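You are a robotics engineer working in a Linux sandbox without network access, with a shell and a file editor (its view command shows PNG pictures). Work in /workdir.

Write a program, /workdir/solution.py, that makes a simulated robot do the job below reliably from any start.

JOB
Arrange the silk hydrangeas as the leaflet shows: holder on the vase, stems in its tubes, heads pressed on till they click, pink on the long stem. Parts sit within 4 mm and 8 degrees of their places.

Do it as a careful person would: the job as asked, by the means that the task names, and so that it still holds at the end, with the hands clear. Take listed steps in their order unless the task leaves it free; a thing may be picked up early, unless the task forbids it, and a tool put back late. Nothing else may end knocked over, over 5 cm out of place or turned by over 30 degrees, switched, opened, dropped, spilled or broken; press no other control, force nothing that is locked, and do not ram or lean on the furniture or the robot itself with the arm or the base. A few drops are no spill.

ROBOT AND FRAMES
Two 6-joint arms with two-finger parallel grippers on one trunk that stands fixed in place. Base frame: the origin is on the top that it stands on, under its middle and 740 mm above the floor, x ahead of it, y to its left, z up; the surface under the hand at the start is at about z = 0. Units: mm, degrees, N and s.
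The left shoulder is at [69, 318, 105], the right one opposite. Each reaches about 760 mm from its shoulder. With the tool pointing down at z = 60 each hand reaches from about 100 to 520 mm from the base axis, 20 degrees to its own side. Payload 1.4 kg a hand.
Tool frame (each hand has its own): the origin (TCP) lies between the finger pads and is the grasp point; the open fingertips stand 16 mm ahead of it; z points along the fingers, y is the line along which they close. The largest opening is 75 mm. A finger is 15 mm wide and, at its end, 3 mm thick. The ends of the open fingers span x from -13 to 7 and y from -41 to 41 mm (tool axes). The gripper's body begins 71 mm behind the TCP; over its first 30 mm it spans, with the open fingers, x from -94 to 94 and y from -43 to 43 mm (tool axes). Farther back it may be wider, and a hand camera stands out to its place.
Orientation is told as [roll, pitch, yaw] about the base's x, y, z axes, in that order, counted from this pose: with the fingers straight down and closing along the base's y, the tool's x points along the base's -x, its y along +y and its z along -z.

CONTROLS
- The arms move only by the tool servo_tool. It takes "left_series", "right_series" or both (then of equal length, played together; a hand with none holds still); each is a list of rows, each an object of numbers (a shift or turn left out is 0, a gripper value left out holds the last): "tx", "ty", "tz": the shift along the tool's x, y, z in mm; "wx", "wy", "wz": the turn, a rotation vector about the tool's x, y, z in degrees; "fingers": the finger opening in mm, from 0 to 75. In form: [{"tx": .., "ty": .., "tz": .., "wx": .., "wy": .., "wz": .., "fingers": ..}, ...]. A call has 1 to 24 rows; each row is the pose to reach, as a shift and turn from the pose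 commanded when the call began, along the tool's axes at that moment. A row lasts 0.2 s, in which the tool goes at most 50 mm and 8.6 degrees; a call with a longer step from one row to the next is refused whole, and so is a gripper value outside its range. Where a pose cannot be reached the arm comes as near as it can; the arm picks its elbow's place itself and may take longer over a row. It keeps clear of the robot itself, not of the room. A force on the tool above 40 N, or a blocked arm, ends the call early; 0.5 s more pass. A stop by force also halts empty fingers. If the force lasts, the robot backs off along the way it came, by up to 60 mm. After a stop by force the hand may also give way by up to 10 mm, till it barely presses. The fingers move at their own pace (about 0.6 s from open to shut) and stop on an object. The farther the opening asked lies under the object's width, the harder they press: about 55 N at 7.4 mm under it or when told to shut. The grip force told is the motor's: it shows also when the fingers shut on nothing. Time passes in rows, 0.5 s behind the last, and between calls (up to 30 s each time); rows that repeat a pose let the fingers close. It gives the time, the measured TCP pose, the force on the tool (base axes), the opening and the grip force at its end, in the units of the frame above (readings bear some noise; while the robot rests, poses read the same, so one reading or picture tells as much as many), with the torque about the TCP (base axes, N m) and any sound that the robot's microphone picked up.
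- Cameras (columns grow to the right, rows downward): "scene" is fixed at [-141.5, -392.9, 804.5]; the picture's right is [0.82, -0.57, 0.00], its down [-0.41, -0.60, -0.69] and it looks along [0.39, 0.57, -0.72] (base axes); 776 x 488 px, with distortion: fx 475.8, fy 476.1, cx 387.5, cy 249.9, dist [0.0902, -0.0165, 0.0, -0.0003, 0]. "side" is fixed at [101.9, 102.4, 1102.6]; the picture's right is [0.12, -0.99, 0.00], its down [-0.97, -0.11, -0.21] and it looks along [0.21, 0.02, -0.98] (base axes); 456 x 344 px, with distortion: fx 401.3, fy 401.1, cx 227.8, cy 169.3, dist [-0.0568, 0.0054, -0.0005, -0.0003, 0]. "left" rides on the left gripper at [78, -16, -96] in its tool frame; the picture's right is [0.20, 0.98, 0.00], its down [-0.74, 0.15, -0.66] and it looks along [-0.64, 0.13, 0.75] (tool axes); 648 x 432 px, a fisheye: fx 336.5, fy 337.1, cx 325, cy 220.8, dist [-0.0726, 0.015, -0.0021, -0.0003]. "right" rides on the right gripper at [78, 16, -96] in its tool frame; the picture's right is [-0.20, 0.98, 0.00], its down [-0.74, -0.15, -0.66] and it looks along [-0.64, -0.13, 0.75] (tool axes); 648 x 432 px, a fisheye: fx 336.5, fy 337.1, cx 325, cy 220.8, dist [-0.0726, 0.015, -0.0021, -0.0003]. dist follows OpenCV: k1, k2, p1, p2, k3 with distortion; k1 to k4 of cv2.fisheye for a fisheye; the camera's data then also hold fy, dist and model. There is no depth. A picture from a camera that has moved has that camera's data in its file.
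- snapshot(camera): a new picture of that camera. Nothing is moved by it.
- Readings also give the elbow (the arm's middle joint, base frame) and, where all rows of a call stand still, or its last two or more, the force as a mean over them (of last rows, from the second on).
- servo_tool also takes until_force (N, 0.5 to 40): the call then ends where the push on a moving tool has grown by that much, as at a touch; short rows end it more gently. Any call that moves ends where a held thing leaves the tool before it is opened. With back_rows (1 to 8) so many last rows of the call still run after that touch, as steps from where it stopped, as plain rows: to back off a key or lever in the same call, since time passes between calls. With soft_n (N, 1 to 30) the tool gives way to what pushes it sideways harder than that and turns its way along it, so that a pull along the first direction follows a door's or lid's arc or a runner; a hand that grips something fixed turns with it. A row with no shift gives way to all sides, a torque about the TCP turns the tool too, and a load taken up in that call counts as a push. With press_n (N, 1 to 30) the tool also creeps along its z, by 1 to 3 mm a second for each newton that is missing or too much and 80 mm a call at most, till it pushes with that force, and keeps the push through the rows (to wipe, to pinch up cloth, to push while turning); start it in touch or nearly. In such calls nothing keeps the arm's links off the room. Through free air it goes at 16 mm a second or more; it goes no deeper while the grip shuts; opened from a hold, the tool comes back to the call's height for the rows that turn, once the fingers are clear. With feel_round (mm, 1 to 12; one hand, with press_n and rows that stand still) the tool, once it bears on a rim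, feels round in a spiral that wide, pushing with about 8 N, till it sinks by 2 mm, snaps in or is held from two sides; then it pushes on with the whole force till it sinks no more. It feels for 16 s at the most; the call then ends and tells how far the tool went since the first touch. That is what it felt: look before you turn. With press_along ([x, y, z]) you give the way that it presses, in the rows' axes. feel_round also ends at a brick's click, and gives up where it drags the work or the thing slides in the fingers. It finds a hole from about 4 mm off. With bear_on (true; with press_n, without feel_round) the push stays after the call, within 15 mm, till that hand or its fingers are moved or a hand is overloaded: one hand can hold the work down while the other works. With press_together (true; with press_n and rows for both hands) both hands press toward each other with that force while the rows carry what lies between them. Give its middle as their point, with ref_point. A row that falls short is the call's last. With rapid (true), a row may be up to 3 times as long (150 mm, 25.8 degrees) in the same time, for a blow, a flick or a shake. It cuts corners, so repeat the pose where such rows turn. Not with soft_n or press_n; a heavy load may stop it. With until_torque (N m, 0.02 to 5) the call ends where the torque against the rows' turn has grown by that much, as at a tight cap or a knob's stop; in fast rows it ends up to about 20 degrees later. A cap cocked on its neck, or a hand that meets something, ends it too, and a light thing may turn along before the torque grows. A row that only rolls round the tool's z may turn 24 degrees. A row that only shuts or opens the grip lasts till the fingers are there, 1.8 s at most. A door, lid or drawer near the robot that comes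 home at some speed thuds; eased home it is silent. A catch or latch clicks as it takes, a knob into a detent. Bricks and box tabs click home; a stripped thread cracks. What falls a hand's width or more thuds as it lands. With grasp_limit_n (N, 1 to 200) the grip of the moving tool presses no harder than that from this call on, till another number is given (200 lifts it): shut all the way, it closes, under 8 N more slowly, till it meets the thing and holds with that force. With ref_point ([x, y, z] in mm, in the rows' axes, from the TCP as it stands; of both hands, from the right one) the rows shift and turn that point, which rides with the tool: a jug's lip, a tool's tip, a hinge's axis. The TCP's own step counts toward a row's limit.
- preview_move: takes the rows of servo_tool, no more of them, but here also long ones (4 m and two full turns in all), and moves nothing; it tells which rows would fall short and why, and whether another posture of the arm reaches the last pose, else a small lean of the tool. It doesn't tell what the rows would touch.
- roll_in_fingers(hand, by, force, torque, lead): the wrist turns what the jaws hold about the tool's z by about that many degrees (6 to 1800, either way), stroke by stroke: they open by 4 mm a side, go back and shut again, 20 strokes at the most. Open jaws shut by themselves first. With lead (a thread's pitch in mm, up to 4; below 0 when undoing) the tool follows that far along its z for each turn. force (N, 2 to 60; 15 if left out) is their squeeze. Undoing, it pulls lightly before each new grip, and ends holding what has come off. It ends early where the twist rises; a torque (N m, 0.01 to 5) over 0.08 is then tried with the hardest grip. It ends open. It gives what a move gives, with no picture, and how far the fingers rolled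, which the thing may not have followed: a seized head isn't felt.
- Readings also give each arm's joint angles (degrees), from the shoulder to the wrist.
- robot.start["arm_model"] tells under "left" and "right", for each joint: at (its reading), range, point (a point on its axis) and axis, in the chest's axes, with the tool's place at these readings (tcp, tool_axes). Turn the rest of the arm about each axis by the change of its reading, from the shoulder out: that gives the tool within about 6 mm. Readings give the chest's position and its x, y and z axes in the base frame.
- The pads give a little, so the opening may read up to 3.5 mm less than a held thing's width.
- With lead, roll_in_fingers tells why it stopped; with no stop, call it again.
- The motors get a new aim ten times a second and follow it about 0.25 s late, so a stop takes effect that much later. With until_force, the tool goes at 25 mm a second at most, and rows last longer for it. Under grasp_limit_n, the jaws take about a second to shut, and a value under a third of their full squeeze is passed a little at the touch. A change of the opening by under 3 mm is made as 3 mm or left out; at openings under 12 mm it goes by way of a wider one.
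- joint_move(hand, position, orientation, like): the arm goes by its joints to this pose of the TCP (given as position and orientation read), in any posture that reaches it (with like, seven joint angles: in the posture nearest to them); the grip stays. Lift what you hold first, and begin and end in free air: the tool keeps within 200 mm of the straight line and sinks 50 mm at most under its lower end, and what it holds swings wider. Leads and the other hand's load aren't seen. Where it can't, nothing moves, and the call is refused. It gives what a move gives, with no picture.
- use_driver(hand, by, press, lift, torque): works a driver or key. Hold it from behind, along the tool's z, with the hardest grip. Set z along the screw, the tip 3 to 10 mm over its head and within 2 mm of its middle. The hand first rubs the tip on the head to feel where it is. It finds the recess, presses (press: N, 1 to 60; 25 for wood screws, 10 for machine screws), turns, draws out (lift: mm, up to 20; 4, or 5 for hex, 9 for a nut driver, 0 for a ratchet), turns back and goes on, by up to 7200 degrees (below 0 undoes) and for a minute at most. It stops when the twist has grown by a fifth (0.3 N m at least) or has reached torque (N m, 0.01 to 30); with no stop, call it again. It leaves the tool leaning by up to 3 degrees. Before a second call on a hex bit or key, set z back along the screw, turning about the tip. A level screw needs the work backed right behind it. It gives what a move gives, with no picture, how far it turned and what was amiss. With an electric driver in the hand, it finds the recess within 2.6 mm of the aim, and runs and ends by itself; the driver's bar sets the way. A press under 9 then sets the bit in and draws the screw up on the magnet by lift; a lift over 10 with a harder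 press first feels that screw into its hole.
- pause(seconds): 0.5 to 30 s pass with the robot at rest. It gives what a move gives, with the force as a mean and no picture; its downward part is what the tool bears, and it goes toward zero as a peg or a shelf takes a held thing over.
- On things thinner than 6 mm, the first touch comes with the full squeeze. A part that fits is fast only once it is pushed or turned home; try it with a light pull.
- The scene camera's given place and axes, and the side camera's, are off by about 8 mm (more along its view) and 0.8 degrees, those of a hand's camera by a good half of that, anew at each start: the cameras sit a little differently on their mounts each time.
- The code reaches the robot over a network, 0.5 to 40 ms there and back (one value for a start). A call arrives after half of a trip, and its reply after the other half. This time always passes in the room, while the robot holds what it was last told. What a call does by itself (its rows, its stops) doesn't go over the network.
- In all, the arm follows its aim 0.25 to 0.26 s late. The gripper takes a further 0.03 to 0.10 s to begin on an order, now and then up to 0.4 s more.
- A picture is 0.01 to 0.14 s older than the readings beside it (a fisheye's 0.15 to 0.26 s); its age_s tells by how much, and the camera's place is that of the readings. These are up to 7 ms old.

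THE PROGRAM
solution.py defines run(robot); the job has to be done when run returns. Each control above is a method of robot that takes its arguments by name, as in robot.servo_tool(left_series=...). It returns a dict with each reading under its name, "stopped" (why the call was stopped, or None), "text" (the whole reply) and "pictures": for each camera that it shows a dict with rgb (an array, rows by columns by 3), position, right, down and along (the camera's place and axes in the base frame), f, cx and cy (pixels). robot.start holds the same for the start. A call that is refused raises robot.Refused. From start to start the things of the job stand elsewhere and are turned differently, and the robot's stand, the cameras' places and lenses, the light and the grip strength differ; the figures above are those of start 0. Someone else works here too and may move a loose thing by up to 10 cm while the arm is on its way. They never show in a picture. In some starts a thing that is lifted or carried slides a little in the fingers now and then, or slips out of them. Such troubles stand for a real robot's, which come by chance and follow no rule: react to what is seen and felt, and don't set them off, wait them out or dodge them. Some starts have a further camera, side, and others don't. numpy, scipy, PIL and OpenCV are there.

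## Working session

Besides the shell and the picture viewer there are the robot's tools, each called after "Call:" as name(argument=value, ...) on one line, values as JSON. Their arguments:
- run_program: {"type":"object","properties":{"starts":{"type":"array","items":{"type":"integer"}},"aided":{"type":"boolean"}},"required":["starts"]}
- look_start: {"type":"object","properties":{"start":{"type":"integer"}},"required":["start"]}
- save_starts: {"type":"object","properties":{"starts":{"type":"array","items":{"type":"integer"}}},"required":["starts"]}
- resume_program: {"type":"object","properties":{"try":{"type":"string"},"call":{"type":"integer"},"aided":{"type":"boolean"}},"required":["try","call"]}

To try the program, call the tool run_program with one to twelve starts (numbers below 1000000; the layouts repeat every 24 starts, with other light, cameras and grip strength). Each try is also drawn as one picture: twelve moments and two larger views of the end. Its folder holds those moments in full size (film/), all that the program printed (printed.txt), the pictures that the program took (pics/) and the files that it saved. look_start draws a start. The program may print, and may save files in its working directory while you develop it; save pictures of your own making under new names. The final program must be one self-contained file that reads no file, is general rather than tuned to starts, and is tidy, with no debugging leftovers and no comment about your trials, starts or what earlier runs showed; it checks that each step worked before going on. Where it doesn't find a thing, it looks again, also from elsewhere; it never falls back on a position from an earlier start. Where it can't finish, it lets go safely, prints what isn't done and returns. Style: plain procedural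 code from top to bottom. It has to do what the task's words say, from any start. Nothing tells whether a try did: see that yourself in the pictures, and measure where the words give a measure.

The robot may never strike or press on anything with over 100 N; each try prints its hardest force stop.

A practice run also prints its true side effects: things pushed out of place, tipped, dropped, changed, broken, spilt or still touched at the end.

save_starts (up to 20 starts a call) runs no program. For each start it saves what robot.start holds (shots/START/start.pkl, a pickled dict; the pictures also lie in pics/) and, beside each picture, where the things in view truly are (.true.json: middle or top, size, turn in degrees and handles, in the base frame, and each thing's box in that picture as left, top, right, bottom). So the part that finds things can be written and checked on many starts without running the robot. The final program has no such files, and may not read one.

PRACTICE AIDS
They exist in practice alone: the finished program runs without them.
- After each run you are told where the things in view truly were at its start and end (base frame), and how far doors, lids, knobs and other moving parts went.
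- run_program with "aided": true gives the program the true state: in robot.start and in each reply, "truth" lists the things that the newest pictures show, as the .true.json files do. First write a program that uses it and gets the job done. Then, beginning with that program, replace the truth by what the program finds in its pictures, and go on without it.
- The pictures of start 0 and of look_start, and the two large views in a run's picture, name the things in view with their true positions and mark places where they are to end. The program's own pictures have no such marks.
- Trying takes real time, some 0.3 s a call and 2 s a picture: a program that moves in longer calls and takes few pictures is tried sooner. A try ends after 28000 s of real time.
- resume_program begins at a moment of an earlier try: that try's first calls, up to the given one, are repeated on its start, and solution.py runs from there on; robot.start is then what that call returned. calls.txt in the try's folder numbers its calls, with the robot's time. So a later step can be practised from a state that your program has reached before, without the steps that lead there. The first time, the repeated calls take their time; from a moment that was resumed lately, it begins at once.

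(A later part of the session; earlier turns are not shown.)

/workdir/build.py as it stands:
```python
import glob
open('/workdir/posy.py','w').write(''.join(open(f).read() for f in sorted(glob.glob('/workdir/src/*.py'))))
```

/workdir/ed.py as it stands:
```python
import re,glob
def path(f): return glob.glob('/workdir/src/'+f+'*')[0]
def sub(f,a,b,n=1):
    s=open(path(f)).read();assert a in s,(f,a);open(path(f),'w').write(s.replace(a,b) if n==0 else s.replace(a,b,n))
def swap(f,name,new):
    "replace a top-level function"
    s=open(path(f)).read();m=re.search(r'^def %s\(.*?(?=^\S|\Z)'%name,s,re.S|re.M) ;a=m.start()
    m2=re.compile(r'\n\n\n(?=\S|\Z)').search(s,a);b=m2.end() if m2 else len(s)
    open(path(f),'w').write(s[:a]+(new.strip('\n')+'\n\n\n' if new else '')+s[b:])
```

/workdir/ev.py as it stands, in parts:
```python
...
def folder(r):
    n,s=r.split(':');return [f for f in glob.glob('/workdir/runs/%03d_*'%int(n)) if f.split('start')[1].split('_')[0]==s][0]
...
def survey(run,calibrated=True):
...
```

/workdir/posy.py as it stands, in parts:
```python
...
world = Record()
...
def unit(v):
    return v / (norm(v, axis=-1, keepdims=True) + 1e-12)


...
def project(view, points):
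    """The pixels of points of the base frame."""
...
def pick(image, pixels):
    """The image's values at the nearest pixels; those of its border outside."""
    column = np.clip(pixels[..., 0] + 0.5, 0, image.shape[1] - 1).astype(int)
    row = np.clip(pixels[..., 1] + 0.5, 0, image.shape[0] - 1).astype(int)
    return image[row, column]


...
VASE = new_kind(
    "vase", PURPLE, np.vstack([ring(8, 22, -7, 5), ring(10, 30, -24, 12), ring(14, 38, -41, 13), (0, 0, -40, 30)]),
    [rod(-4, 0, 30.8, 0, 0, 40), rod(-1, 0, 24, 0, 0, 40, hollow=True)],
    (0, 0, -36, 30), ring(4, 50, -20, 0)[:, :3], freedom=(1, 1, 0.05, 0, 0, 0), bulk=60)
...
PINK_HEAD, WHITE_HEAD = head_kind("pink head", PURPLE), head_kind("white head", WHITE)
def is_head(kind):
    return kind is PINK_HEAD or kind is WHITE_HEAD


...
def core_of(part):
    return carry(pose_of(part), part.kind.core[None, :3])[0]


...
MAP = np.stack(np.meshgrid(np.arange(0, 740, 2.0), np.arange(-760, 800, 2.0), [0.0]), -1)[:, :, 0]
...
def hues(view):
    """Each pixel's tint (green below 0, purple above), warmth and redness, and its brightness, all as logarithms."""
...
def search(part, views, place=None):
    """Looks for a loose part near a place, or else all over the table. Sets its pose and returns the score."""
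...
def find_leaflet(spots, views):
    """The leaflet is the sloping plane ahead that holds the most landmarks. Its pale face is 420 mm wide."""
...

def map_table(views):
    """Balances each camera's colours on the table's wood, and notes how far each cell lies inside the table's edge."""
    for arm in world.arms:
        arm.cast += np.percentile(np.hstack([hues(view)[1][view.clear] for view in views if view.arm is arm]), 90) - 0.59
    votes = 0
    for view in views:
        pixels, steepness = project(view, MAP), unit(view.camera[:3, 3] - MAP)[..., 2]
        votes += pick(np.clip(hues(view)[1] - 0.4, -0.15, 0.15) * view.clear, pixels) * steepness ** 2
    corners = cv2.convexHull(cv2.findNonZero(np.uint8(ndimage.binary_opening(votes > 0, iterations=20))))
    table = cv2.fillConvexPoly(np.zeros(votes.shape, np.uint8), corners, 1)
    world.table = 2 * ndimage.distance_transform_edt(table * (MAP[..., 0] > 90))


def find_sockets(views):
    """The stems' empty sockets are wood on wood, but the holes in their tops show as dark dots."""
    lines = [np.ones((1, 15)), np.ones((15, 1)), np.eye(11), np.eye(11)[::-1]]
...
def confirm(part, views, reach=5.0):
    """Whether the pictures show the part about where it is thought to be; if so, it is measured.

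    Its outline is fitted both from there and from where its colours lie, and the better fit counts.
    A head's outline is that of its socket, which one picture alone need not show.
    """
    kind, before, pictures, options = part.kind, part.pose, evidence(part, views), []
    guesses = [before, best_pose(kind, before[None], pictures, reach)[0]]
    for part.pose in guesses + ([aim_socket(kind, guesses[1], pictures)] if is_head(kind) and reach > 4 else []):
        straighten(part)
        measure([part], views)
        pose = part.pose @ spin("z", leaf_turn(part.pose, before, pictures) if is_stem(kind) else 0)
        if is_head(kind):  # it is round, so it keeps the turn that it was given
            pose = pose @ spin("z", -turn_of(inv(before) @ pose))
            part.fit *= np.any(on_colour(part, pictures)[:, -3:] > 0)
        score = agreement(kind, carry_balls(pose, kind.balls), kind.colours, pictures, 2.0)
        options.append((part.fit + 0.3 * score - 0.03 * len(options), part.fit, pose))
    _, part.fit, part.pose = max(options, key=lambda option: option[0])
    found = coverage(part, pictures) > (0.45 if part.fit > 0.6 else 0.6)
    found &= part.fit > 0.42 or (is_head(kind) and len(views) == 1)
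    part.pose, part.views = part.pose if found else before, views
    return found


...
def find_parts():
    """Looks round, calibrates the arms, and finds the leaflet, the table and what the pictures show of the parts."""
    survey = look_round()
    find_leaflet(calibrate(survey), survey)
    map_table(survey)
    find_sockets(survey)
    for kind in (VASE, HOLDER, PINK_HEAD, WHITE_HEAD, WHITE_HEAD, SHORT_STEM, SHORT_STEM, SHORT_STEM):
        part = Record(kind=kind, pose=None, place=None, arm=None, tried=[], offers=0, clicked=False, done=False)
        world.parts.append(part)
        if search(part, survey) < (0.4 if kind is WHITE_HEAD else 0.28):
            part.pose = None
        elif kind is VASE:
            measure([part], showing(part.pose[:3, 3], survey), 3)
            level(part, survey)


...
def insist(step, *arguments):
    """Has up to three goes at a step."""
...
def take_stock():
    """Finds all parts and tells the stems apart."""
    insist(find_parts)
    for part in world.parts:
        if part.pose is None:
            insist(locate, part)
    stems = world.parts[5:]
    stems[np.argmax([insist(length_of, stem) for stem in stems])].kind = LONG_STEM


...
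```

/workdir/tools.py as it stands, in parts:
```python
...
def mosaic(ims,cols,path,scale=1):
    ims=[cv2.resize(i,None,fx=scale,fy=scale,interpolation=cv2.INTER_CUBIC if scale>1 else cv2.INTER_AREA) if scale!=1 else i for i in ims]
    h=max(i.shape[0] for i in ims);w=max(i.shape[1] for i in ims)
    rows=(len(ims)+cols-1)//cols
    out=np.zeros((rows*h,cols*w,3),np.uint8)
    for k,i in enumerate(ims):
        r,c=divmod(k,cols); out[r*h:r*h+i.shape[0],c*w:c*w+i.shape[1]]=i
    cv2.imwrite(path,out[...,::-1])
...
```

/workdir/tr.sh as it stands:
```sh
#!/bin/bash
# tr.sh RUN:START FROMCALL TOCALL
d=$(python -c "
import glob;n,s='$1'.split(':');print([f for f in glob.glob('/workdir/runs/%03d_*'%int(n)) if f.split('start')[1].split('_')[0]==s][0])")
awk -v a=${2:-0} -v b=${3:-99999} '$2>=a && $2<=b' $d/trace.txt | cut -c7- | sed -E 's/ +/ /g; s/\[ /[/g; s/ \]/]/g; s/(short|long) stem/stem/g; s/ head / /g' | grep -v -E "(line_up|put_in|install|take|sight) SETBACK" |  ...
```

View /workdir/tmp/a.png

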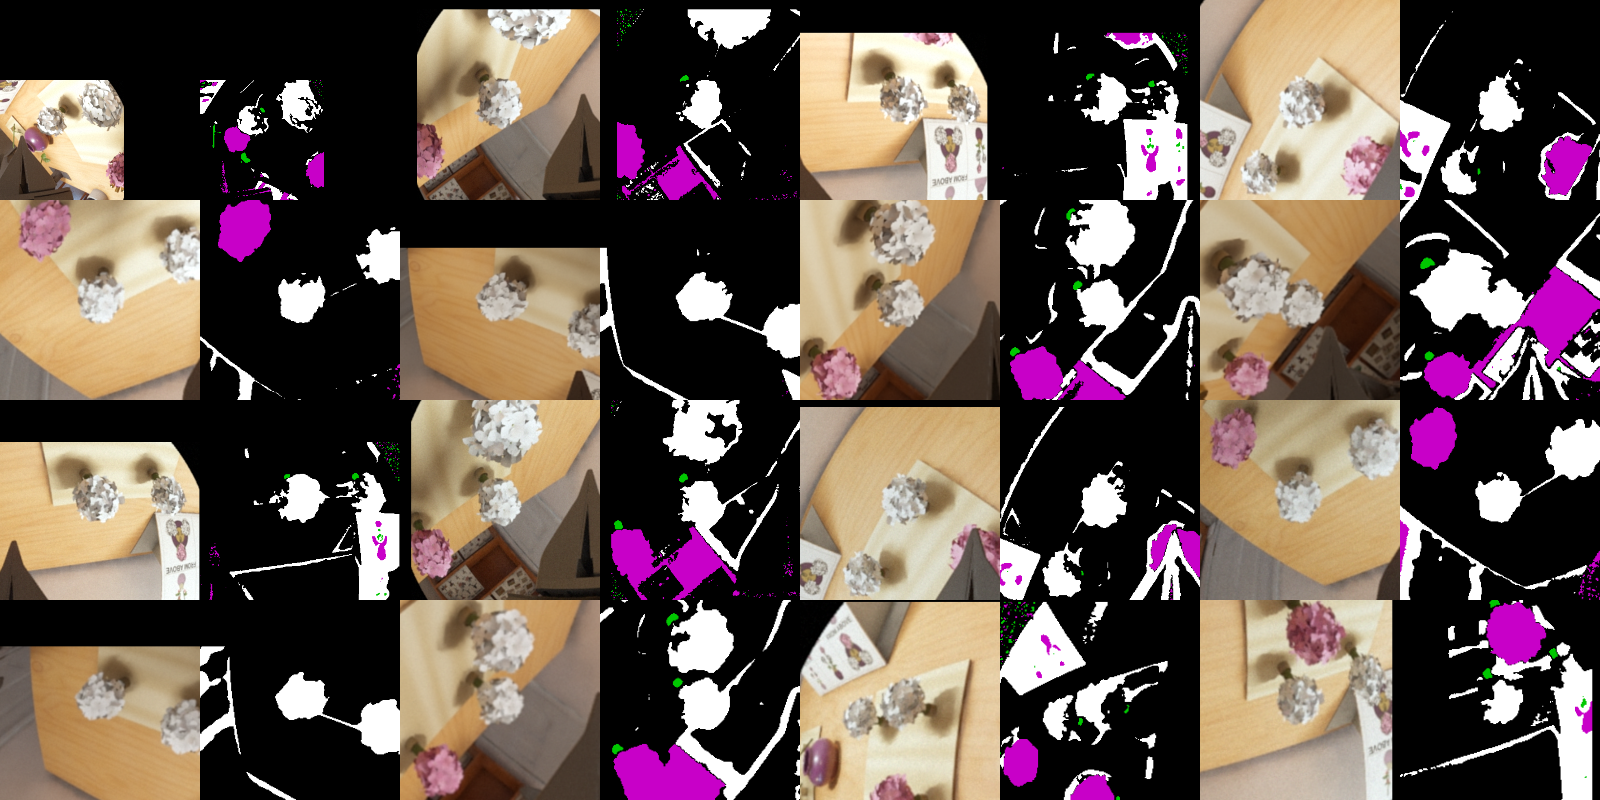

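```bash
cd /workdir; cat > /tmp/e5.py <<'E'
from ed import *
swap('46','map_table','''
def map_table(views):
    """Balances each camera on the room's greys, and notes how far each cell lies inside the edge of the warm wood."""
    votes = 0
    for arm in world.arms:
        own = [view for view in views if view.arm is arm]
        grey, wood = np.percentile(np.hstack([hues(view)[1][view.clear] for view in own]), [10, 90])
        for view in own:
            woody = np.clip((hues(view)[1] - grey) / (wood - grey) - 0.6, -0.3, 0.3) * view.clear
            votes += pick(woody, project(view, MAP)) * unit(view.camera[:3, 3] - MAP)[..., 2] ** 2
        arm.cast = grey - 0.09
    corners = cv2.convexHull(cv2.findNonZero(np.uint8(ndimage.binary_opening(votes > 0, iterations=20))))
    table = cv2.fillConvexPoly(np.zeros(votes.shape, np.uint8), corners, 1)
    world.table = 2 * ndimage.distance_transform_edt(table * (MAP[..., 0] > 90))
''')
sub('46','found &= part.fit > 0.42 or (is_head(kind) and len(views) == 1)','found &= (part.fit > 0.25 or len(views) == 1) if is_head(kind) else part.fit > 0.42')
sub('65','< (0.4 if kind is WHITE_HEAD else 0.28):','< 0.28:')
sub('90','''    for part in world.parts:
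        if part.pose is None:
            insist(locate, part)
''','''    for part in world.parts:
        if part.pose is None or part.kind is WHITE_HEAD:  # other things are white too
            insist(locate, part)
''')
E
PYTHONPATH=/workdir python /tmp/e5.py; python build.py
cat > t49.py <<'E'
"offline: white search in surveys, with and without balance"
import os;os.environ['OMP_NUM_THREADS']='1';os.environ['OPENBLAS_NUM_THREADS']='1'
import ev,posy as P,numpy as np,sys,time,tools,cv2
from posy import *
cv2.setNumThreads(1)
np.set_printoptions(precision=1,suppress=True,linewidth=200)
tabs=[]
for spec in sys.argv[2:]:
    run=ev.folder(spec);V,spots=ev.survey(run);find_leaflet(spots,V);map_table(V);out=[str([round(float(a.cast),2) for a in world.arms])]
    tabs.append(cv2.resize(np.dstack([np.uint8(np.clip(world.table,0,150)+100*(world.table>0))]*3),None,fx=.3,fy=.3))
    for variant in range(2):
        world.parts=[]
        for kind in (VASE, PINK_HEAD, WHITE_HEAD, WHITE_HEAD, WHITE_HEAD):
            part = Record(kind=kind, pose=None, place=None, arm=None, clicked=False, done=False);world.parts.append(part)
            s=search(part,V)
            if kind is WHITE_HEAD: out.append('%.2f %s'%(s,None if part.pose is None else core_of(part).round()))
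            if s<.28: part.pose=None
        for a in world.arms: a.cast=0
        for v in V: del v.depths
        out.append('||')
    print(spec,' '.join(out),flush=True)
tools.mosaic(tabs,12,'tmp/%s.png'%sys.argv[1])
E
(python t49.py t1 27:38 27:36 27:0 27:16 27:21 27:22 27:23 27:30 26:36 26:38 > tmp/o1.txt 2>&1 &) ; (python t49.py t2 26:43 26:18 25:20 26:31 25:1 26:30 25:4 26:26 25:3 26:35 25:5 25:10 25:17 > tmp/o2.txt 2>&1 &) ; ./tr.sh 27:22 565 1060 210 | grep -v "^ *[0-9]* confirm <holder" | head -150
```

```text
 565 misfit <stem 6> -> [1. 0.3 3.7 3.6] 
 565 checkpoint 7
 565 install <stem 7> <holder 1> .
 567 misfit <stem 7> -> [61.7 79.4 47.2 0.5] 
 567 locate <stem 7>
 575 confirm <stem 7> [v572l v575l] -> True (fit 0.65 cov 0.86) => [458.6 212.9 19.9] az 110 tilt 63.4 moved [1.6 1.2 0.6 0.3 -0.4 1.1] 
 575 misfit <stem 7> -> [60.3 80. 46.8 2.] 
 575 misfit <stem 7> -> [60.3 80. 46.8 2.] 
 575 plan_for <stem 7>
 575 choose <stem 7> -> plan(left cost 2.4 grip [57.9 -0. 46.7 -83.8 -100.9 43.8]) (6s)
 575 plan_for -> plan(left cost 2.4 grip [57.9 -0. 46.7 -83.8 -100.9 43.8]) (6s)
 575 take <stem 7> plan(left cost 2.4 grip [57.9 -0. 46.7 -83.8 -100.9 43.8])
 582 hold left width 21.9
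 583 confirm <stem 7> [v572l v575l v583l] 1 -> True (fit 0.65 cov 0.71) (fit 0.67 cov 0.88) => [458.7 212.5 19.8] az 110 tilt 64.0 moved [-0.2 0. -0.4 0.2 0.6 -0.3] 
 593 creep left -> [-0.2 -0.5 -1.2 0.1 -0.4 -0.3] F [-3.2 1. 0.9] 
 594 hold left width 5.4
 594 lift <stem 7>
 603 creep left 6 2 -> [0.2 0.6 0.2 -1.7 1.1 -3.3] F [-1. -0.9 -4.3] 
 604 confirm <stem 7> [v604l] 1.50 -> False (fit 0.47 cov 0.54) => [458. 212.5 71.8] az 112 tilt 65.0 moved [0. -0. 0. -0. -0. -0.] 
 612 confirm <stem 7> [v604l v609r v612r] 12 -> True (fit 0.66 cov 0.87) => [456.6 214.7 76.5] az 111 tilt 66.7 moved [-1.2 1.8 3.5 1.4 1.6 2.3] 
 612 choose <stem 7> None 2.00 -> plan(left cost 0.8 grip [56.6 -1.2 43.6 -84.8 -97.4 44.9]) 
 612 put_in <stem 7> plan(left cost 0.8 grip [56.6 -1.2 43.6 -84.8 -97.4 44.9])
 620 line_up <stem 7> .
 620 sight <stem 7> False
 629 confirm <stem 7> [v625r v628r v629l] 4 -> True (fit 0.63 cov 0.89) => [394.9 232.4 133.3] az 142 tilt 17.0 moved [3.1 -13.4 -8.2 -7.5 -1.9 0.6] 
 629 measure [<stem 7> <holder 1>] [v625r v628r v629l] 1.50 [395.7 232.1 130.2] az 143 tilt 16.9 moved [0.3 -0.2 -3.2 -0.1 -0.2 -0.] fit 0.68 ; [397.7 203.2 79.7] az -25 tilt 1.0 moved [0. -0.6 0.3 -0.2 -0.1 0.
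 629 choose <stem 7> None [0.] 0.50 -> plan(left cost 0.8 grip [58.3 -0.1 61.9 -90.1 -103.3 41.3]) 
 635 creep left 10 0.80 -> [1.2 -1. 1.5 -1.8 0.8 -1.8] F [-0.1 2.1 1.3] 
 635 sight <stem 7> True
 640 confirm <stem 7> [v636r v639r v640l] 1.50 -> True (fit 0.68 cov 0.90) => [387.4 227. 130.4] az 126 tilt 16.9 moved [0.5 -1.7 3.3 -0.5 -0.1 -0.8] 
 640 measure [<stem 7> <holder 1>] [v636r v639r v640l] 1.50 [387.2 227.1 130.3] az 126 tilt 16.9 moved [0.2 0.1 0. 0. 0. 0.] fit 0.68 ; [396.8 200.4 82.1] az -106 tilt 3.9 moved [-0.5 -1. -0.1 -0.1 -0.1 0.4] fi
 640 choose <stem 7> None [0.] 0.50 -> plan(left cost 1.2 grip [54.7 0.4 61.1 -89.5 -104.2 40.7]) 
 645 creep left 10 0.80 -> [6.2 -10. 1.5 0.9 2. -6.] F [0.6 3.4 0.8] 
 645 sight <stem 7> True
 650 confirm <stem 7> [v646r v649r v650l] 1.50 -> True (fit 0.58 cov 0.88) => [386.6 226.8 130.9] az 135 tilt 16.9 moved [-0.1 -0.8 0.1 -0.3 -0.1 -1.2] 
 650 measure [<stem 7> <holder 1>] [v646r v649r v650l] 1.50 [387.1 226.6 128.7] az 137 tilt 16.7 moved [0.2 -0.2 -2.3 -0.3 -0.2 0.] fit 0.60 ; [397.3 201.7 81.6] az -106 tilt 4.2 moved [-0.1 0.4 0. 0.2 0. 0.3] 
 650 choose <stem 7> None [0.] 0.50 -> plan(left cost 1.4 grip [55.6 0.3 63.3 -88.6 -105.6 39.9]) 
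 655 creep left 10 0.80 -> [4.6 -9.2 1.4 -0.1 2.8 -7.3] F [1.1 0.8 -0.2] 
 655 sight <stem 7> True
 662 confirm <stem 7> [v656r v661r v662l] 1.50 -> True (fit 0.71 cov 0.80) => [385.4 224.9 130.3] az 139 tilt 18.0 moved [-0.3 0.3 -0.5 0.2 0.3 -4.1] 
 662 measure [<stem 7> <holder 1>] [v656r v661r v662l] 1.50 [385.9 223.7 126.3] az 137 tilt 18.1 moved [-0.1 0.5 -4.2 0.6 0.3 0.] fit 0.70 ; [396.9 200.8 83.2] az -110 tilt 6.1 moved [-0.4 -0.4 0.8 -0.1 -0.1 -0
 662 choose <stem 7> None [0.] 0.50 
 663 creep left 6 2 -> [0.5 -1. 0.2 -0.1 -0.2 0.4] F [-1.4 3.9 -0.8] 
 665 locate_vase
 673 choose <stem 7> None 2.00 -> plan(left cost 6.2 grip [59.7 0. 65.7 -84. -107.3 38.2]) 
 673 put_in <stem 7> plan(left cost 6.2 grip [59.7 0. 65.7 -84. -107.3 38.2])
 679 line_up <stem 7> .
 679 sight <stem 7> False
 690 confirm <stem 7> [v684r v689r v690l] 4 -> True (fit 0.57 cov 0.81) => [374.9 220.9 149.] az 133 tilt 13.8 moved [-0.9 1.6 7.5 3.2 1.5 4.7] 
 690 measure [<stem 7> <holder 1>] [v684r v689r v690l] 1.50 [375.4 221. 148.4] az 132 tilt 13.8 moved [0.1 -0.4 -0.6 0. 0. -0.] fit 0.55 ; [397.4 199.1 87.3] az -110 tilt 13.1 moved [0. -0.6 0.9 0.2 -0.6 2.7] f
 690 choose <stem 7> None [0.] 0.50 -> plan(left cost 1.2 grip [55.5 -0.5 60.1 -86.8 -101.2 41.8]) 
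 695 creep left 10 0.80 -> [6.6 -3.1 7.3 9.7 4.2 3.2] F [-0.9 0.5 -0.4] 
 695 sight <stem 7> True
 700 confirm <stem 7> [v696r v699r v700l] 1.50 -> True (fit 0.72 cov 0.76) => [377.1 213.5 140.5] az 161 tilt 13.2 moved [-0. -0.3 -3.7 -4.2 -1.5 -2.5] 
 700 measure [<stem 7> <holder 1>] [v696r v699r v700l] 1.50 [377.3 213.1 138.7] az 161 tilt 13.1 moved [-0.1 0.3 -1.9 0. -0. 0.] fit 0.69 ; [397.7 203.3 82.7] az 58 tilt 4.8 moved [-0.3 0.3 0.3 0.4 0. -0.5] fit
 700 choose <stem 7> None [0.] 0.50 -> plan(left cost 0.7 grip [59.8 -0.7 63.6 -86.9 -106.4 38.6]) 
 712 creep left 10 0.80 -> [-4.5 2.5 -2.4 1.4 -0. 2.3] F [-0.6 -5. 1.1] 
 712 sight <stem 7> True
 719 confirm <stem 7> [v713r v718r v719l] 1.50 -> True (fit 0.62 cov 0.81) => [380.3 219.3 133.3] az 97 tilt 21.2 moved [-1.8 4.3 4.4 5.1 1.9 3.1] 
 719 measure [<stem 7> <holder 1>] [v713r v718r v719l] 1.50 [380.3 218.3 131.5] az 95 tilt 21.7 moved [-0.2 0.2 -2. 1. 0.3 -0.] fit 0.63 ; [398.2 204.8 86.] az 64 tilt 10.7 moved [-0.3 0.2 0.2 0.4 0.3 -0.] fit 
 719 choose <stem 7> None [0.] 0.50 -> plan(left cost 0.7 grip [61.3 -1.9 58.3 -86.2 -99.2 43.1]) 
 724 creep left 10 0.80 -> [0.1 3.9 0.4 1.8 -3.6 6.2] F [0.7 -2.2 1.5] 
 724 sight <stem 7> True
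 731 confirm <stem 7> [v725r v730r v731l] 1.50 -> True (fit 0.74 cov 0.74) => [385. 231.7 128.2] az 107 tilt 18.6 moved [1.5 -0.9 -1.8 -4. -1.9 -2.5] 
 731 measure [<stem 7> <holder 1>] [v725r v730r v731l] 1.50 [385.2 231.1 126.1] az 107 tilt 18.7 moved [0.1 0. -2.2 0.1 0. 0.] fit 0.72 ; [395.9 202.8 86.6] az 65 tilt 12.0 moved [-0.9 -0.8 0. -0.7 0.4 -1.4] fi
 731 choose <stem 7> None [0.] 0.50 -> plan(left cost 0.7 grip [63.9 -0.5 61.7 -86.1 -104.5 40.4]) 
 741 creep left 10 0.80 -> [2.5 2.8 -2.2 0. -3.7 5.9] F [-1.3 -0.8 0.5] 
 741 sight <stem 7> True
 746 confirm <stem 7> [v742r v745r v746l] 1.50 -> True (fit 0.75 cov 0.65) => [388.2 235.1 129.8] az 95 tilt 22.4 moved [0.2 -0.6 3.3 -0.3 -0.2 -0.2] 
 746 measure [<stem 7> <holder 1>] [v742r v745r v746l] 1.50 [388.4 234.1 126.9] az 95 tilt 22.4 moved [0.1 -0.1 -3.1 0.1 0. -0.] fit 0.76 ; [396.6 200.2 81.9] az 55 tilt 2.8 moved [-0.9 2.4 -1. 3.8 0.6 -2.6] fi
 746 choose <stem 7> None [0.] 0.50 -> plan(left cost 0.8 grip [63.2 -0.4 62.2 -86. -104.9 40.3]) 
 759 creep left 10 0.80 -> [2.6 1.5 -0.1 1.7 -2.2 2.9] F [-0.7 0.6 2.2] 
 759 sight <stem 7> True
 766 confirm <stem 7> [v760r v765r v766l] 1.50 -> True (fit 0.76 cov 0.74) => [392.4 229.3 132.] az 88 tilt 16.6 moved [0.1 1.1 4.9 0.4 -0.1 0.4] 
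 766 measure [<stem 7> <holder 1>] [v760r v765r v766l] 1.50 [392.5 228.2 128.2] az 89 tilt 16.5 moved [0.1 -0.1 -4. -0.1 -0. -0.] fit 0.77 ; [395.3 202.1 81.7] az -41 tilt 5.7 moved [-0.5 1.6 2.2 0.7 0.3 -1.] f
 766 choose <stem 7> None [0.] 0.50 -> plan(left cost 0.8 grip [63.1 -0. 60.9 -86.2 -104.5 40.8]) 
 772 creep left 10 0.80 -> [4.7 -0.1 0.4 -1.5 -0.4 0.1] F [-3.5 1.6 2.2] 
 778 creep left 6 2 -> [-0.3 -0.8 0.7 -1.1 -0.6 -0.2] F [-0.2 0.1 -1.7] 
 780 locate_vase
 788 choose <stem 7> None 2.00 -> plan(left cost 0.9 grip [63.1 -0. 60.9 -86.2 -104.5 40.8]) 
 788 put_in <stem 7> plan(left cost 0.9 grip [63.1 -0. 60.9 -86.2 -104.5 40.8])
 794 line_up <stem 7> .
 794 sight <stem 7> False
 803 confirm <stem 7> [v799r v802r v803l] 4 -> True (fit 0.67 cov 0.91) => [397.9 218.7 154.8] az 96 tilt 8.3 moved [-0.1 -0.8 2.9 0.5 0.6 -0.9] 
 803 measure [<stem 7> <holder 1>] [v799r v802r v803l] 1.50 [397.7 217.6 150.] az 95 tilt 8.4 moved [-0.4 0.3 -4.9 0.2 0.1 0.] fit 0.73 ; [398. 203.4 83.1] az -65 tilt 4.8 moved [-0.1 0.4 -0.9 -2.5 -2.2 1.9] fi
 803 choose <stem 7> None [0.] 0.50 -> plan(left cost 0.8 grip [64.6 -0.7 62.4 -85. -104.1 40.4]) 
 808 creep left 10 0.80 -> [-8.6 1.7 6.6 -0. -2.7 -1.6] F [0.3 -2.4 0.8] 
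 808 sight <stem 7> True
 815 confirm <stem 7> [v809r v814r v815l] 1.50 -> True (fit 0.75 cov 0.80) => [396.6 216.5 144.2] az 87 tilt 9.9 moved [-0.1 0.3 3.7 0. -0.1 -3.] 
 815 measure [<stem 7> <holder 1>] [v809r v814r v815l] 1.50 [396.4 215.9 140.4] az 87 tilt 9.9 moved [0. 0.1 -3.9 0.1 0. 0.] fit 0.78 ; [399.4 203.2 81.1] az 23 tilt 0.6 moved [-0.1 0.2 -0. -0.1 0.1 -0.1] fit 0
 815 choose <stem 7> None [0.] 0.50 -> plan(left cost 0.8 grip [65. -0.6 62.2 -81.8 -105.9 39.]) 
 820 creep left 10 0.80 -> [-11.1 1.6 3.5 1.9 -4.2 -2.2] F [1.2 -1.6 2.5] 
 820 sight <stem 7> True
 827 confirm <stem 7> [v821r v826r v827l] 1.50 -> True (fit 0.81 cov 0.73) => [396.8 219.2 139.9] az 86 tilt 13.1 moved [-0.7 0.6 4.3 0.2 0.2 -0.5] 
 827 measure [<stem 7> <holder 1>] [v821r v826r v827l] 1.50 [397.3 218.8 137.6] az 86 tilt 13.0 moved [0.1 -0.5 -2.3 -0. -0.1 -0.] fit 0.78 ; [398.4 204.8 82.3] az 24 tilt 4.7 moved [-0.5 0. 0.6 0. 0.2 -0.1] fi
 827 choose <stem 7> None [0.] 0.50 -> plan(left cost 0.7 grip [63.6 -1.2 60.8 -81.2 -106. 38.8]) 
 832 creep left 10 0.80 -> [-10.5 1.9 2. -0.7 -2.8 -4.3] F [-0.2 -0.9 1.7] 
 832 sight <stem 7> True
 837 confirm <stem 7> [v833r v836r v837l] 1.50 -> True (fit 0.70 cov 0.78) => [398.1 221.3 136.3] az 83 tilt 16.0 moved [-0.2 0.3 2.3 0.3 0.3 1.4] 
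 837 measure [<stem 7> <holder 1>] [v833r v836r v837l] 1.50 [397.9 220.7 133.8] az 83 tilt 16.0 moved [0.1 0.1 -2.6 0. 0. 0.] fit 0.73 ; [399.4 204.1 84.1] az 72 tilt 7.9 moved [0.1 -0.4 -0. -0.2 -0.3 0.8] fit 
 837 choose <stem 7> None [0.] 0.50 -> plan(left cost 0.7 grip [64.1 -1.2 60.7 -82.5 -104.8 39.5]) 
 842 creep left 10 0.80 -> [-11.3 2.3 -1.5 1.8 -4.4 -1.2] F [1.4 -3.9 3.2] 
 842 sight <stem 7> True
 847 confirm <stem 7> [v843r v846r v847l] 1.50 -> True (fit 0.69 cov 0.88) => [397.7 223.4 134.6] az 81 tilt 20.8 moved [-0.4 0.4 4.3 0.6 0.3 0.8] 
 847 measure [<stem 7> <holder 1>] [v843r v846r v847l] 1.50 [398.3 223.5 134.7] az 81 tilt 20.7 moved [-0.1 -0.7 0.2 -0.1 -0. 0.] fit 0.73 ; [399.8 205.3 83.5] az 70 tilt 7.6 moved [-0. -0. 0. 0. -0. -0.1] fit 
 847 choose <stem 7> None [0.] 0.50 -> plan(left cost 0.7 grip [60.5 -1.6 58.1 -83.1 -103.7 40.1]) 
 852 creep left 10 0.80 -> [-11.7 2.1 0.1 2.5 -2.1 0.5] F [-1.1 -2.6 2.6] 
 852 sight <stem 7> True
 857 confirm <stem 7> [v853r v856r v857l] 1.50 -> True (fit 0.74 cov 0.82) => [397.8 224.2 135.8] az 80 tilt 22.5 moved [-0.6 1.4 3.1 -0. 0. 2.1] 
 857 measure [<stem 7> <holder 1>] [v853r v856r v857l] 1.50 [398.1 224.2 135.5] az 81 tilt 22.3 moved [0.1 -0.4 -0.2 -0.4 -0.1 0.] fit 0.72 ; [401.3 205.3 83.6] az 76 tilt 8.8 moved [-0. -0. 0.1 -0. 0.1 -0.2] f
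 857 choose <stem 7> None [0.] 0.50 -> plan(left cost 0.7 grip [58.8 -1.8 55.5 -85.4 -102.8 41.]) 
 862 creep left 10 0.80 -> [-12.9 3.6 1.1 2.6 -1.3 2.2] F [-1.4 -2. 1.6] 
 866 creep left 6 2 -> [0.8 0.8 -0.1 -1.2 -0.2 -0.3] F [-2.1 -2.9 -3.9] 
 868 locate_vase
 876 choose <stem 7> None 2.00 -> plan(left cost 0.7 grip [58.8 -1.8 55.5 -85.4 -102.8 41.]) 
 876 put_in <stem 7> plan(left cost 0.7 grip [58.8 -1.8 55.5 -85.4 -102.8 41.])
 882 line_up <stem 7> .
 882 sight <stem 7> False
 893 confirm <stem 7> [v887r v892r v893l] 4 -> True (fit 0.65 cov 0.88) => [395.5 232.6 142.2] az 80 tilt 29.9 moved [0.6 1.6 -2.6 1.7 0.2 0.8] 
 893 measure [<stem 7> <holder 1>] [v887r v892r v893l] 1.50 [395.7 230.9 138.6] az 79 tilt 30.2 moved [0.3 -0.6 -4. 0.5 0.2 0.] fit 0.67 ; [399.4 204.3 85.9] az 72 tilt 11.6 moved [-0.2 -0.6 0.3 -0. -0.1 0.2] f
 893 choose <stem 7> None [0.] 0.50 -> plan(left cost 0.7 grip [64.6 -0.9 58.7 -84.8 -100.7 42.8]) 
 899 creep left 10 0.80 -> [-5.1 -0.8 2.1 0.5 0.6 -1.5] F [3. -1.6 4.2] 
 899 sight <stem 7> True
 904 confirm <stem 7> [v900r v903r v904l] 1.50 -> True (fit 0.76 cov 0.83) => [403.3 234.1 133.8] az 86 tilt 28.9 moved [-0.2 -1.6 2.3 -0.5 0.2 -2.6] 
 904 measure [<stem 7> <holder 1>] [v900r v903r v904l] 1.50 [403.2 234.1 133.6] az 87 tilt 28.5 moved [0. 0. -0.2 -0.5 -0.3 0.] fit 0.75 ; [401.8 207.7 91.4] az 72 tilt 25.2 moved [-0.2 -0.5 0.1 -0.2 0. 0.2] fi
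 904 choose <stem 7> None [0.] 0.50 -> plan(left cost 0.6 grip [62. -1.3 58.7 -82.9 -103. 40.8]) 
 909 creep left 10 0.80 -> [-14.1 3.7 -3.3 -3.6 -8.4 -5.3] F [-1.2 -2.3 2.8] 
 909 sight <stem 7> True
 916 confirm <stem 7> [v910r v915r v916l] 1.50 -> True (fit 0.72 cov 0.80) => [402.6 234.9 131.9] az 84 tilt 32.8 moved [-0.5 1.3 -0.7 0.7 0.3 -2.] 
 916 measure [<stem 7> <holder 1>] [v910r v915r v916l] 1.50 [402.7 234.6 131.4] az 84 tilt 32.6 moved [0.1 -0.2 -0.6 -0.1 -0.1 0.] fit 0.75 ; [401.5 208. 89.9] az 73 tilt 23.8 moved [0.1 -0.1 -0. -0. -0.1 0.] f
 916 choose <stem 7> None [0.] 0.50 -> plan(left cost 0.7 grip [63.7 -1.5 58.5 -80.6 -103.7 40.]) 
 921 creep left 10 0.80 -> [-12.9 3.6 -3.9 -1.5 -3. -4.] F [-1. -3.2 1.4] 
 921 sight <stem 7> True
 928 confirm <stem 7> [v922r v927r v928l] 1.50 -> True (fit 0.72 cov 0.76) => [402.5 234.4 128.6] az 83 tilt 37.1 moved [-0.3 0.5 -1.6 -0. -0.1 -0.4] 
 928 measure [<stem 7> <holder 1>] [v922r v927r v928l] 1.50 [402.9 234. 127.8] az 83 tilt 37.1 moved [0.2 -0.4 -0.9 -0. 0. 0.] fit 0.73 ; [400.7 207.1 90.2] az 72 tilt 24.0 moved [-0.4 -0.6 0.3 -0. 0.1 0.2] fit
 928 choose <stem 7> None [0.] 0.50 -> plan(left cost 0.6 grip [65.9 -1.6 59.9 -80.3 -104. 39.9]) 
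 933 creep left 10 0.80 -> [-9.7 3.3 -4.3 -1.6 -0.7 -4.6] F [-0.3 -3.5 1.] 
 933 sight <stem 7> True
 940 confirm <stem 7> [v934r v939r v940l] 1.50 -> True (fit 0.59 cov 0.89) => [402.9 240.6 132.8] az 82 tilt 40.0 moved [-0.5 0.2 5.5 0.9 0.8 3.4] 
 940 measure [<stem 7> <holder 1>] [v934r v939r v940l] 1.50 [403.2 239.6 131.2] az 83 tilt 39.3 moved [0.3 -0.4 -1.9 -0.9 -0.6 0.] fit 0.61 ; [402.7 207.7 92.3] az 69 tilt 27.8 moved [-0.9 0.7 -0.1 -0.2 -0.1 0.
 940 choose <stem 7> None [0.] 0.50 -> plan(left cost 0.6 grip [63. -1.8 57.9 -83.7 -101.9 41.4]) 
 945 creep left 10 0.80 -> [-10.2 4.9 -2.1 -2.8 -1.9 -0.9] F [-1.5 -2.3 -0.7] 
 945 sight <stem 7> True
 952 confirm <stem 7> [v946r v951r v952l] 1.50 -> True (fit 0.58 cov 0.78) => [405.3 240.6 128.8] az 78 tilt 42.4 moved [0.4 0.7 -1.9 2.3 0.3 1.2] 
 952 measure [<stem 7> <holder 1>] [v946r v951r v952l] 1.50 [405.1 240.3 128.7] az 77 tilt 42.5 moved [-0.1 0.2 -0.3 0.3 -0. 0.] fit 0.57 ; [403.7 208.4 92.6] az 71 tilt 29.7 moved [-0.2 -0.1 0. -0.3 0.3 -0.3] 
 952 choose <stem 7> None [0.] 0.50 -> plan(left cost 0.6 grip [65.2 -1.4 58.5 -83.1 -99.4 43.8]) 
 957 creep left 10 0.80 -> [-9.9 5. -3.8 0.6 -1.4 0.7] F [-3.1 -1.8 0.5] 
 958 creep left 6 2 -> [-1.9 0.1 0.2 0.4 0.5 -0.5] F [-2.6 -2.6 2.1] 
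 960 locate_vase
 968 stopover <stem 7>
```

```bash
cd /workdir; python ev.py 110 e3 27:22@583,612,629,650 ; cat tmp/o1.txt tmp/o2.txt
```

```text
(no output)
```

View /workdir/tmp/a.png

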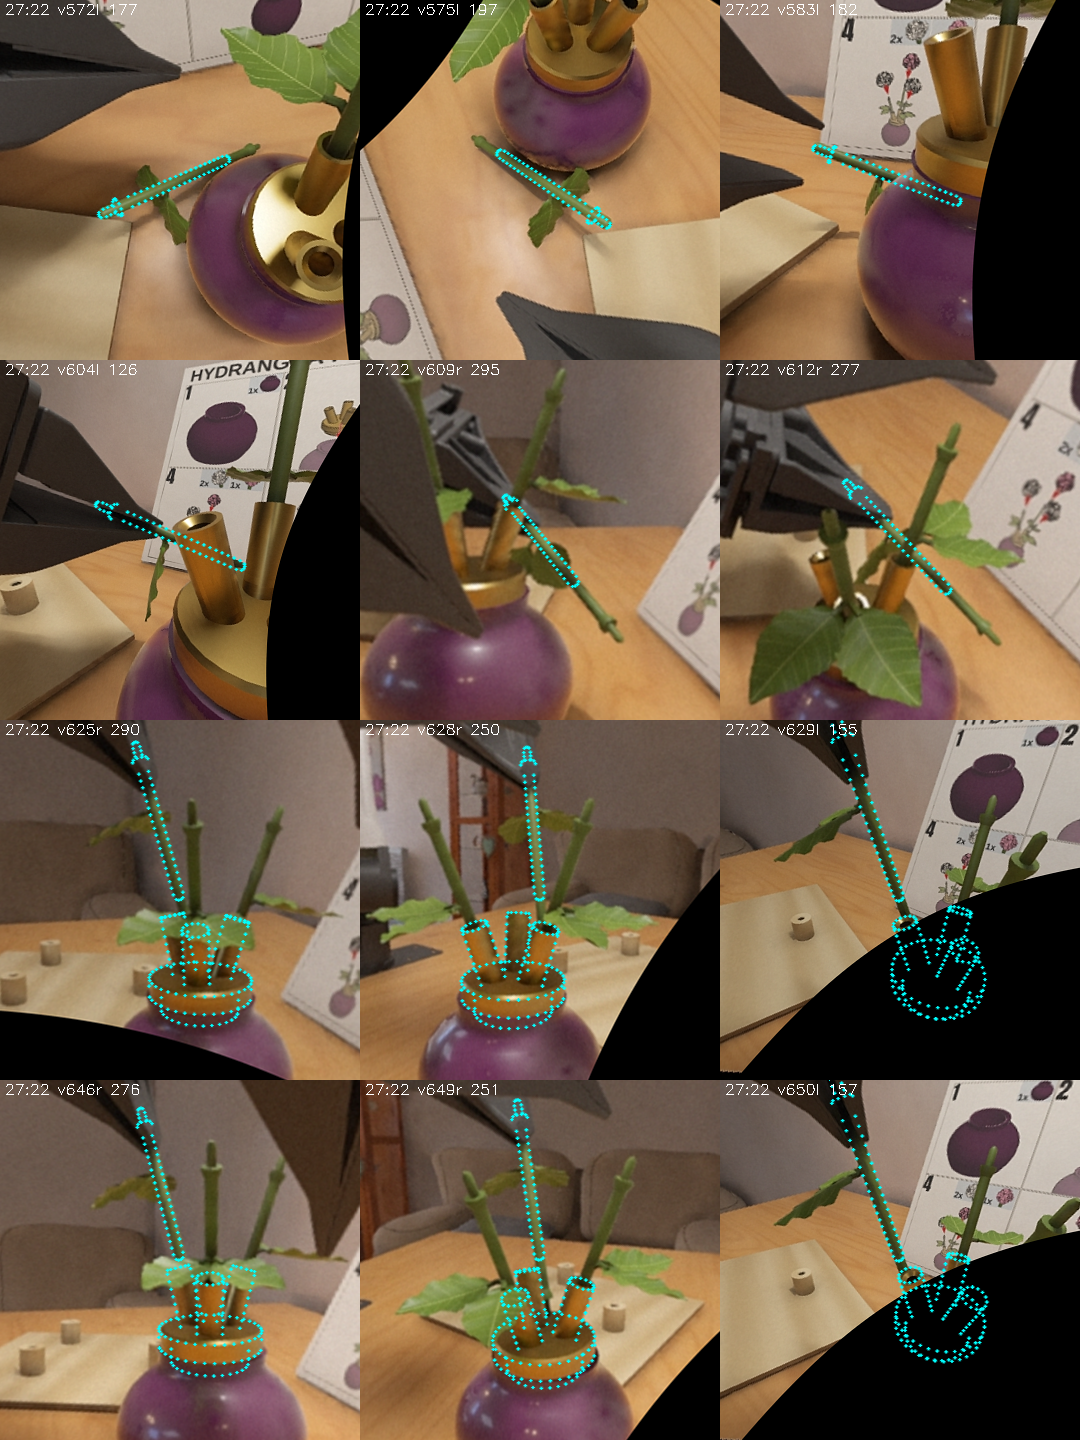

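```bash
cd /workdir; ./tr.sh 27:22 0 175 200 | head -40;  grep -h "length_of.*->" runs/027_*/trace.txt | awk '{printf "%s ", $(NF)} NR%3==0{print ""}'; cat tmp/o1.txt tmp/o2.txt; ls shots | head -50 | tr '\n' ' '
```

```text
 0 take_stock
 6 reset_command left 
 12 reset_command right 
 130 search <vase 0> [..] -> 0.81 [397.8 200.5 76.2] az 0 tilt 0.0 (2s)
 130 search <holder 1> [..] -> 0.72 [276.4 -91.5 16.5] az -2 tilt 2.1 
 130 search <pink 2> [..] -> 0.73 [294.3 -230.4 22.] az 0 tilt 0.0 
 130 search <white 3> [..] -> 0.64 [412.3 -102.1 18.9] az 0 tilt 0.0 (3s)
 130 search <white 4> [..] -> 0.62 [414.2 -225. 21.1] az 0 tilt 0.0 (3s)
 130 search <stem 5> [..] -> 0.81 [247.2 454.2 9.3] az -103 tilt 48.6 
 130 search <stem 6> [..] -> 0.68 [262. 541.2 11.] az 91 tilt 55.7 (4s)
 130 search <stem 7> [..] -> 0.52 [460.4 211. 12.4] az 111 tilt 60.9 (4s)
 130 length_of <stem 5>
 130 locate <stem 5>
 138 confirm <stem 5> [v133l v138l] -> True (fit 0.86 cov 0.98) => [244.7 455. 12.3] az -102 tilt 49.7 moved [-2.5 -2.6 1.8 -1.1 1.1 -1.4] 
 141 length_of -> -3.28 
 141 length_of <stem 6>
 141 locate <stem 6>
 151 confirm <stem 6> [v146l v151l] -> True (fit 0.84 cov 0.98) => [260.5 543.2 13.4] az 90 tilt 56.7 moved [-0.9 1.4 3. 0.3 1. 0.5] 
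 154 length_of -> -3.49 
 154 length_of <stem 7>
 154 locate <stem 7>
 162 confirm <stem 7> [v159l v162l] -> True (fit 0.61 cov 0.83) => [460.2 212.3 20.9] az 110 tilt 63.8 moved [-6.8 0.3 5.3 0.4 2.8 0.5] 
 165 length_of -> -3.46 
 165 locate_vase
 165 locate <vase 0>
 173 confirm <vase 0> [v168l v173l] -> True (fit 0.50 cov 0.98) => [398.5 201.9 79.5] az 36 tilt 0.0 moved [-0.1 0.6 -0.5 -0. -0. -0.] 
 173 checkpoint 1
 173 install <holder 1> <vase 0> .
 175 misfit <holder 1> -> [317.8 63. 2.1 0.] 
 175 locate <holder 1>
-3.48 -2.89 0.80 
0.72 -3.42 -3.45 
0.83 -3.42 -3.48 
-3.28 -3.49 -3.46 
0.77 -3.45 (2s) 
0.48 -3.21 (2s) 
-3.47 -3.47 0.85 
0 1 10 11 12 13 14 15 16 17 18 19 2 20 21 22 23 3 4 5 6 7 8 9 
```

```bash
cd /workdir; cat tmp/o1.txt tmp/o2.txt; grep -n "DROP\|SETBACK" runs/027_start36/trace.txt | cut -c1-110 | head -30;  ./tr.sh 27:36 2000 2200 200 | head -40
```

```text
27:38 [0.01, -0.05] 0.55 [ 412. -163.   61.] 0.49 [413. -44.  57.] -9.00 None || 0.71 [412. -42.  65.] 0.68 [ 411. -164.   67.] -9.00 None ||
27:36 [-0.02, -0.06] 0.55 [ 410. -212.   60.] 0.56 [409. -86.  58.] -9.00 None || 0.73 [ 407. -211.   62.] 0.66 [409. -88.  58.] -9.00 None ||
26:43 [0.03, 0.06] 0.63 [ 412. -275.   59.] 0.55 [ 429. -397.   58.] -9.00 None || 0.42 [ 413. -275.   58.] 0.30 [ 431. -398.   57.] -9.00 None ||
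26:18 [0.05, 0.04] 0.76 [ 333. -291.   62.] 0.62 [ 334. -418.   65.] -9.00 None || 0.68 [ 333. -291.   62.] 0.53 [ 335. -417.   65.] -9.00 None ||
25:20 [0.09, 0.05] 0.67 [402. -83.  57.] 0.63 [ 398. -207.   59.] -9.00 None || 0.48 [402. -81.  52.] 0.45 [ 397. -207.   61.] -9.00 None ||
23:  325  208     locate SETBACK the white head is not to be seen
47:  597  378     locate SETBACK the white head is not to be seen
59:  736  466     locate SETBACK the white head is not to be seen
508: 2349 1514     DROP 2 [ 320.3 -211.4  117.2]
511: 2354 1516     put_in SETBACK dropped on purpose
607: 2693 1739     DROP 3 [407.2 -79.4 119.1]
610: 2698 1741     put_in SETBACK dropped on purpose
690: 2998 1923     take SETBACK the fingers missed the white head
715: 3160 2025     DROP 4 [ 407.8 -209.3   97.6]
718: 3165 2027     put_in SETBACK dropped on purpose
734: 3301 2118     locate SETBACK the white head is not to be seen
752: 3436 2208     plan_for SETBACK no grip brings the white head to its place
760: 3474 2227     plan_for SETBACK no grip brings the white head to its place
768: 3518 2248     plan_for SETBACK no grip brings the white head to its place
777: 3560 2267     plan_for SETBACK no grip brings the white head to its place
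785: 3598 2284     plan_for SETBACK no grip brings the white head to its place
793: 3639 2305     plan_for SETBACK no grip brings the white head to its place
801: 3680 2324     plan_for SETBACK no grip brings the white head to its place
809: 3720 2345     plan_for SETBACK no grip brings the white head to its place
817: 3762 2364     plan_for SETBACK no grip brings the white head to its place
825: 3812 2385     plan_for SETBACK no grip brings the white head to its place
833: 3849 2402     plan_for SETBACK no grip brings the white head to its place
834: 3849 2402   install SETBACK the white head does not get into its place
2015 creep left -> [0.3 -0.1 -1.2 0.1 -2.3 0.7] F [-2.3 3.5 0.5] 
2016 hold left width 55.5
2016 lift <white 4>
2022 creep left 6 2 -> [-0.7 0.3 2.2 -0.9 -0.6 -0.1] F [0.1 -1.7 -2.8] 
2023 confirm <white 4> [v2023l] 1.50 -> True (fit 0.80 cov 0.71) => [406.6 -210.2 54.9] az -117 tilt 1.5 moved [-0.7 1.5 1.3 2.2 -0.1 0.] 
2023 choose <white 4> None 2.00 -> plan(left cost 0.8 grip [33. 1.5 29. -53.4 -122. 27.7]) 
2023 put_in <white 4> plan(left cost 0.8 grip [33. 1.5 29. -53.4 -122. 27.7])
2025 DROP 4 [407.8 -209.3 97.6]
2026 hold left width 74.4
2027 hold left width 0.0
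2028 lose <white 4> 
2029 locate_vase
2039 confirm <holder 1> [v2034l v2039l] 8 -> True (fit 0.63 cov 0.86) => [419.6 121.2 77.8] az -14 tilt 1.5 moved [0.1 -0.2 -0.7 -0.9 0.4 1.4] 
2039 locate <white 4>
2047 search <white 4> [v2042r v2047l] [407.6 -207.4 92.9] -> -9 none 
2053 search <white 4> [v2042r v2047l v2050r v2053r] [407.6 -207.4 92.9] -> -9 none 
2061 search <white 4> [..] [407.6 -207.4 92.9] -> -9 none 
2069 search <white 4> [..] None -> -9 none 
2075 search <white 4> [..] None -> 0.35 [579. 13.5 113.6] az 158 tilt 71.1 
2084 confirm <white 4> [v2078r v2081r v2084r] -> False (fit 0.00 cov 0.64) => [579. 13.5 113.6] az 158 tilt 71.1 moved [0. 0. 0. -0. -0. -0.] 
2092 search <white 4> [..] None -> -9 none 
2098 search <white 4> [..] None -> 0.14 [525.9 70. 20.3] az 0 tilt 0.0 
2104 search <white 4> [..] None -> -9 none 
2110 search <white 4> [..] None -> -9 none 
2118 search <white 4> [..] None -> -9 none 
2118 locate SETBACK the white is not to be seen
2120 locate_vase
2126 confirm <holder 1> [v2123r v2126l] 8 -> True (fit 0.69 cov 0.90) => [418.4 122. 80.1] az 20 tilt 1.4 moved [0. -1.5 2.2 0.6 -0.7 0.2] 
2126 locate <white 4>
2132 search <white 4> [v2129r v2132l] [407.6 -207.4 92.9] -> 0.17 [481. -168.8 52.8] az 125 tilt 154.6 
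2138 search <white 4> [v2129r v2132l v2135r v2138r] [407.6 -207.4 92.9] -> -9 none 
2144 search <white 4> [..] [407.6 -207.4 92.9] -> -9 none 
2152 search <white 4> [..] None -> 0.27 [518.6 201.5 34.6] az 57 tilt 15.3 
2165 confirm <white 4> [v2157l v2162l v2165l] -> False (fit 0.00 cov 0.45) => [518.6 201.5 34.6] az 57 tilt 15.3 moved [-0. 0. 0. 0. 0. -0.] 
2175 search <white 4> [..] None -> -9 none 
2181 search <white 4> [..] None -> 0.24 [416. 68.7 66.3] az -17 tilt 51.1 
2187 search <white 4> [..] None -> -9 none 
2193 search <white 4> [..] None -> -9 none 
2199 search <white 4> [..] None -> 0.55 [423.8 -118.1 78.4] az -95 tilt 173.3 
```

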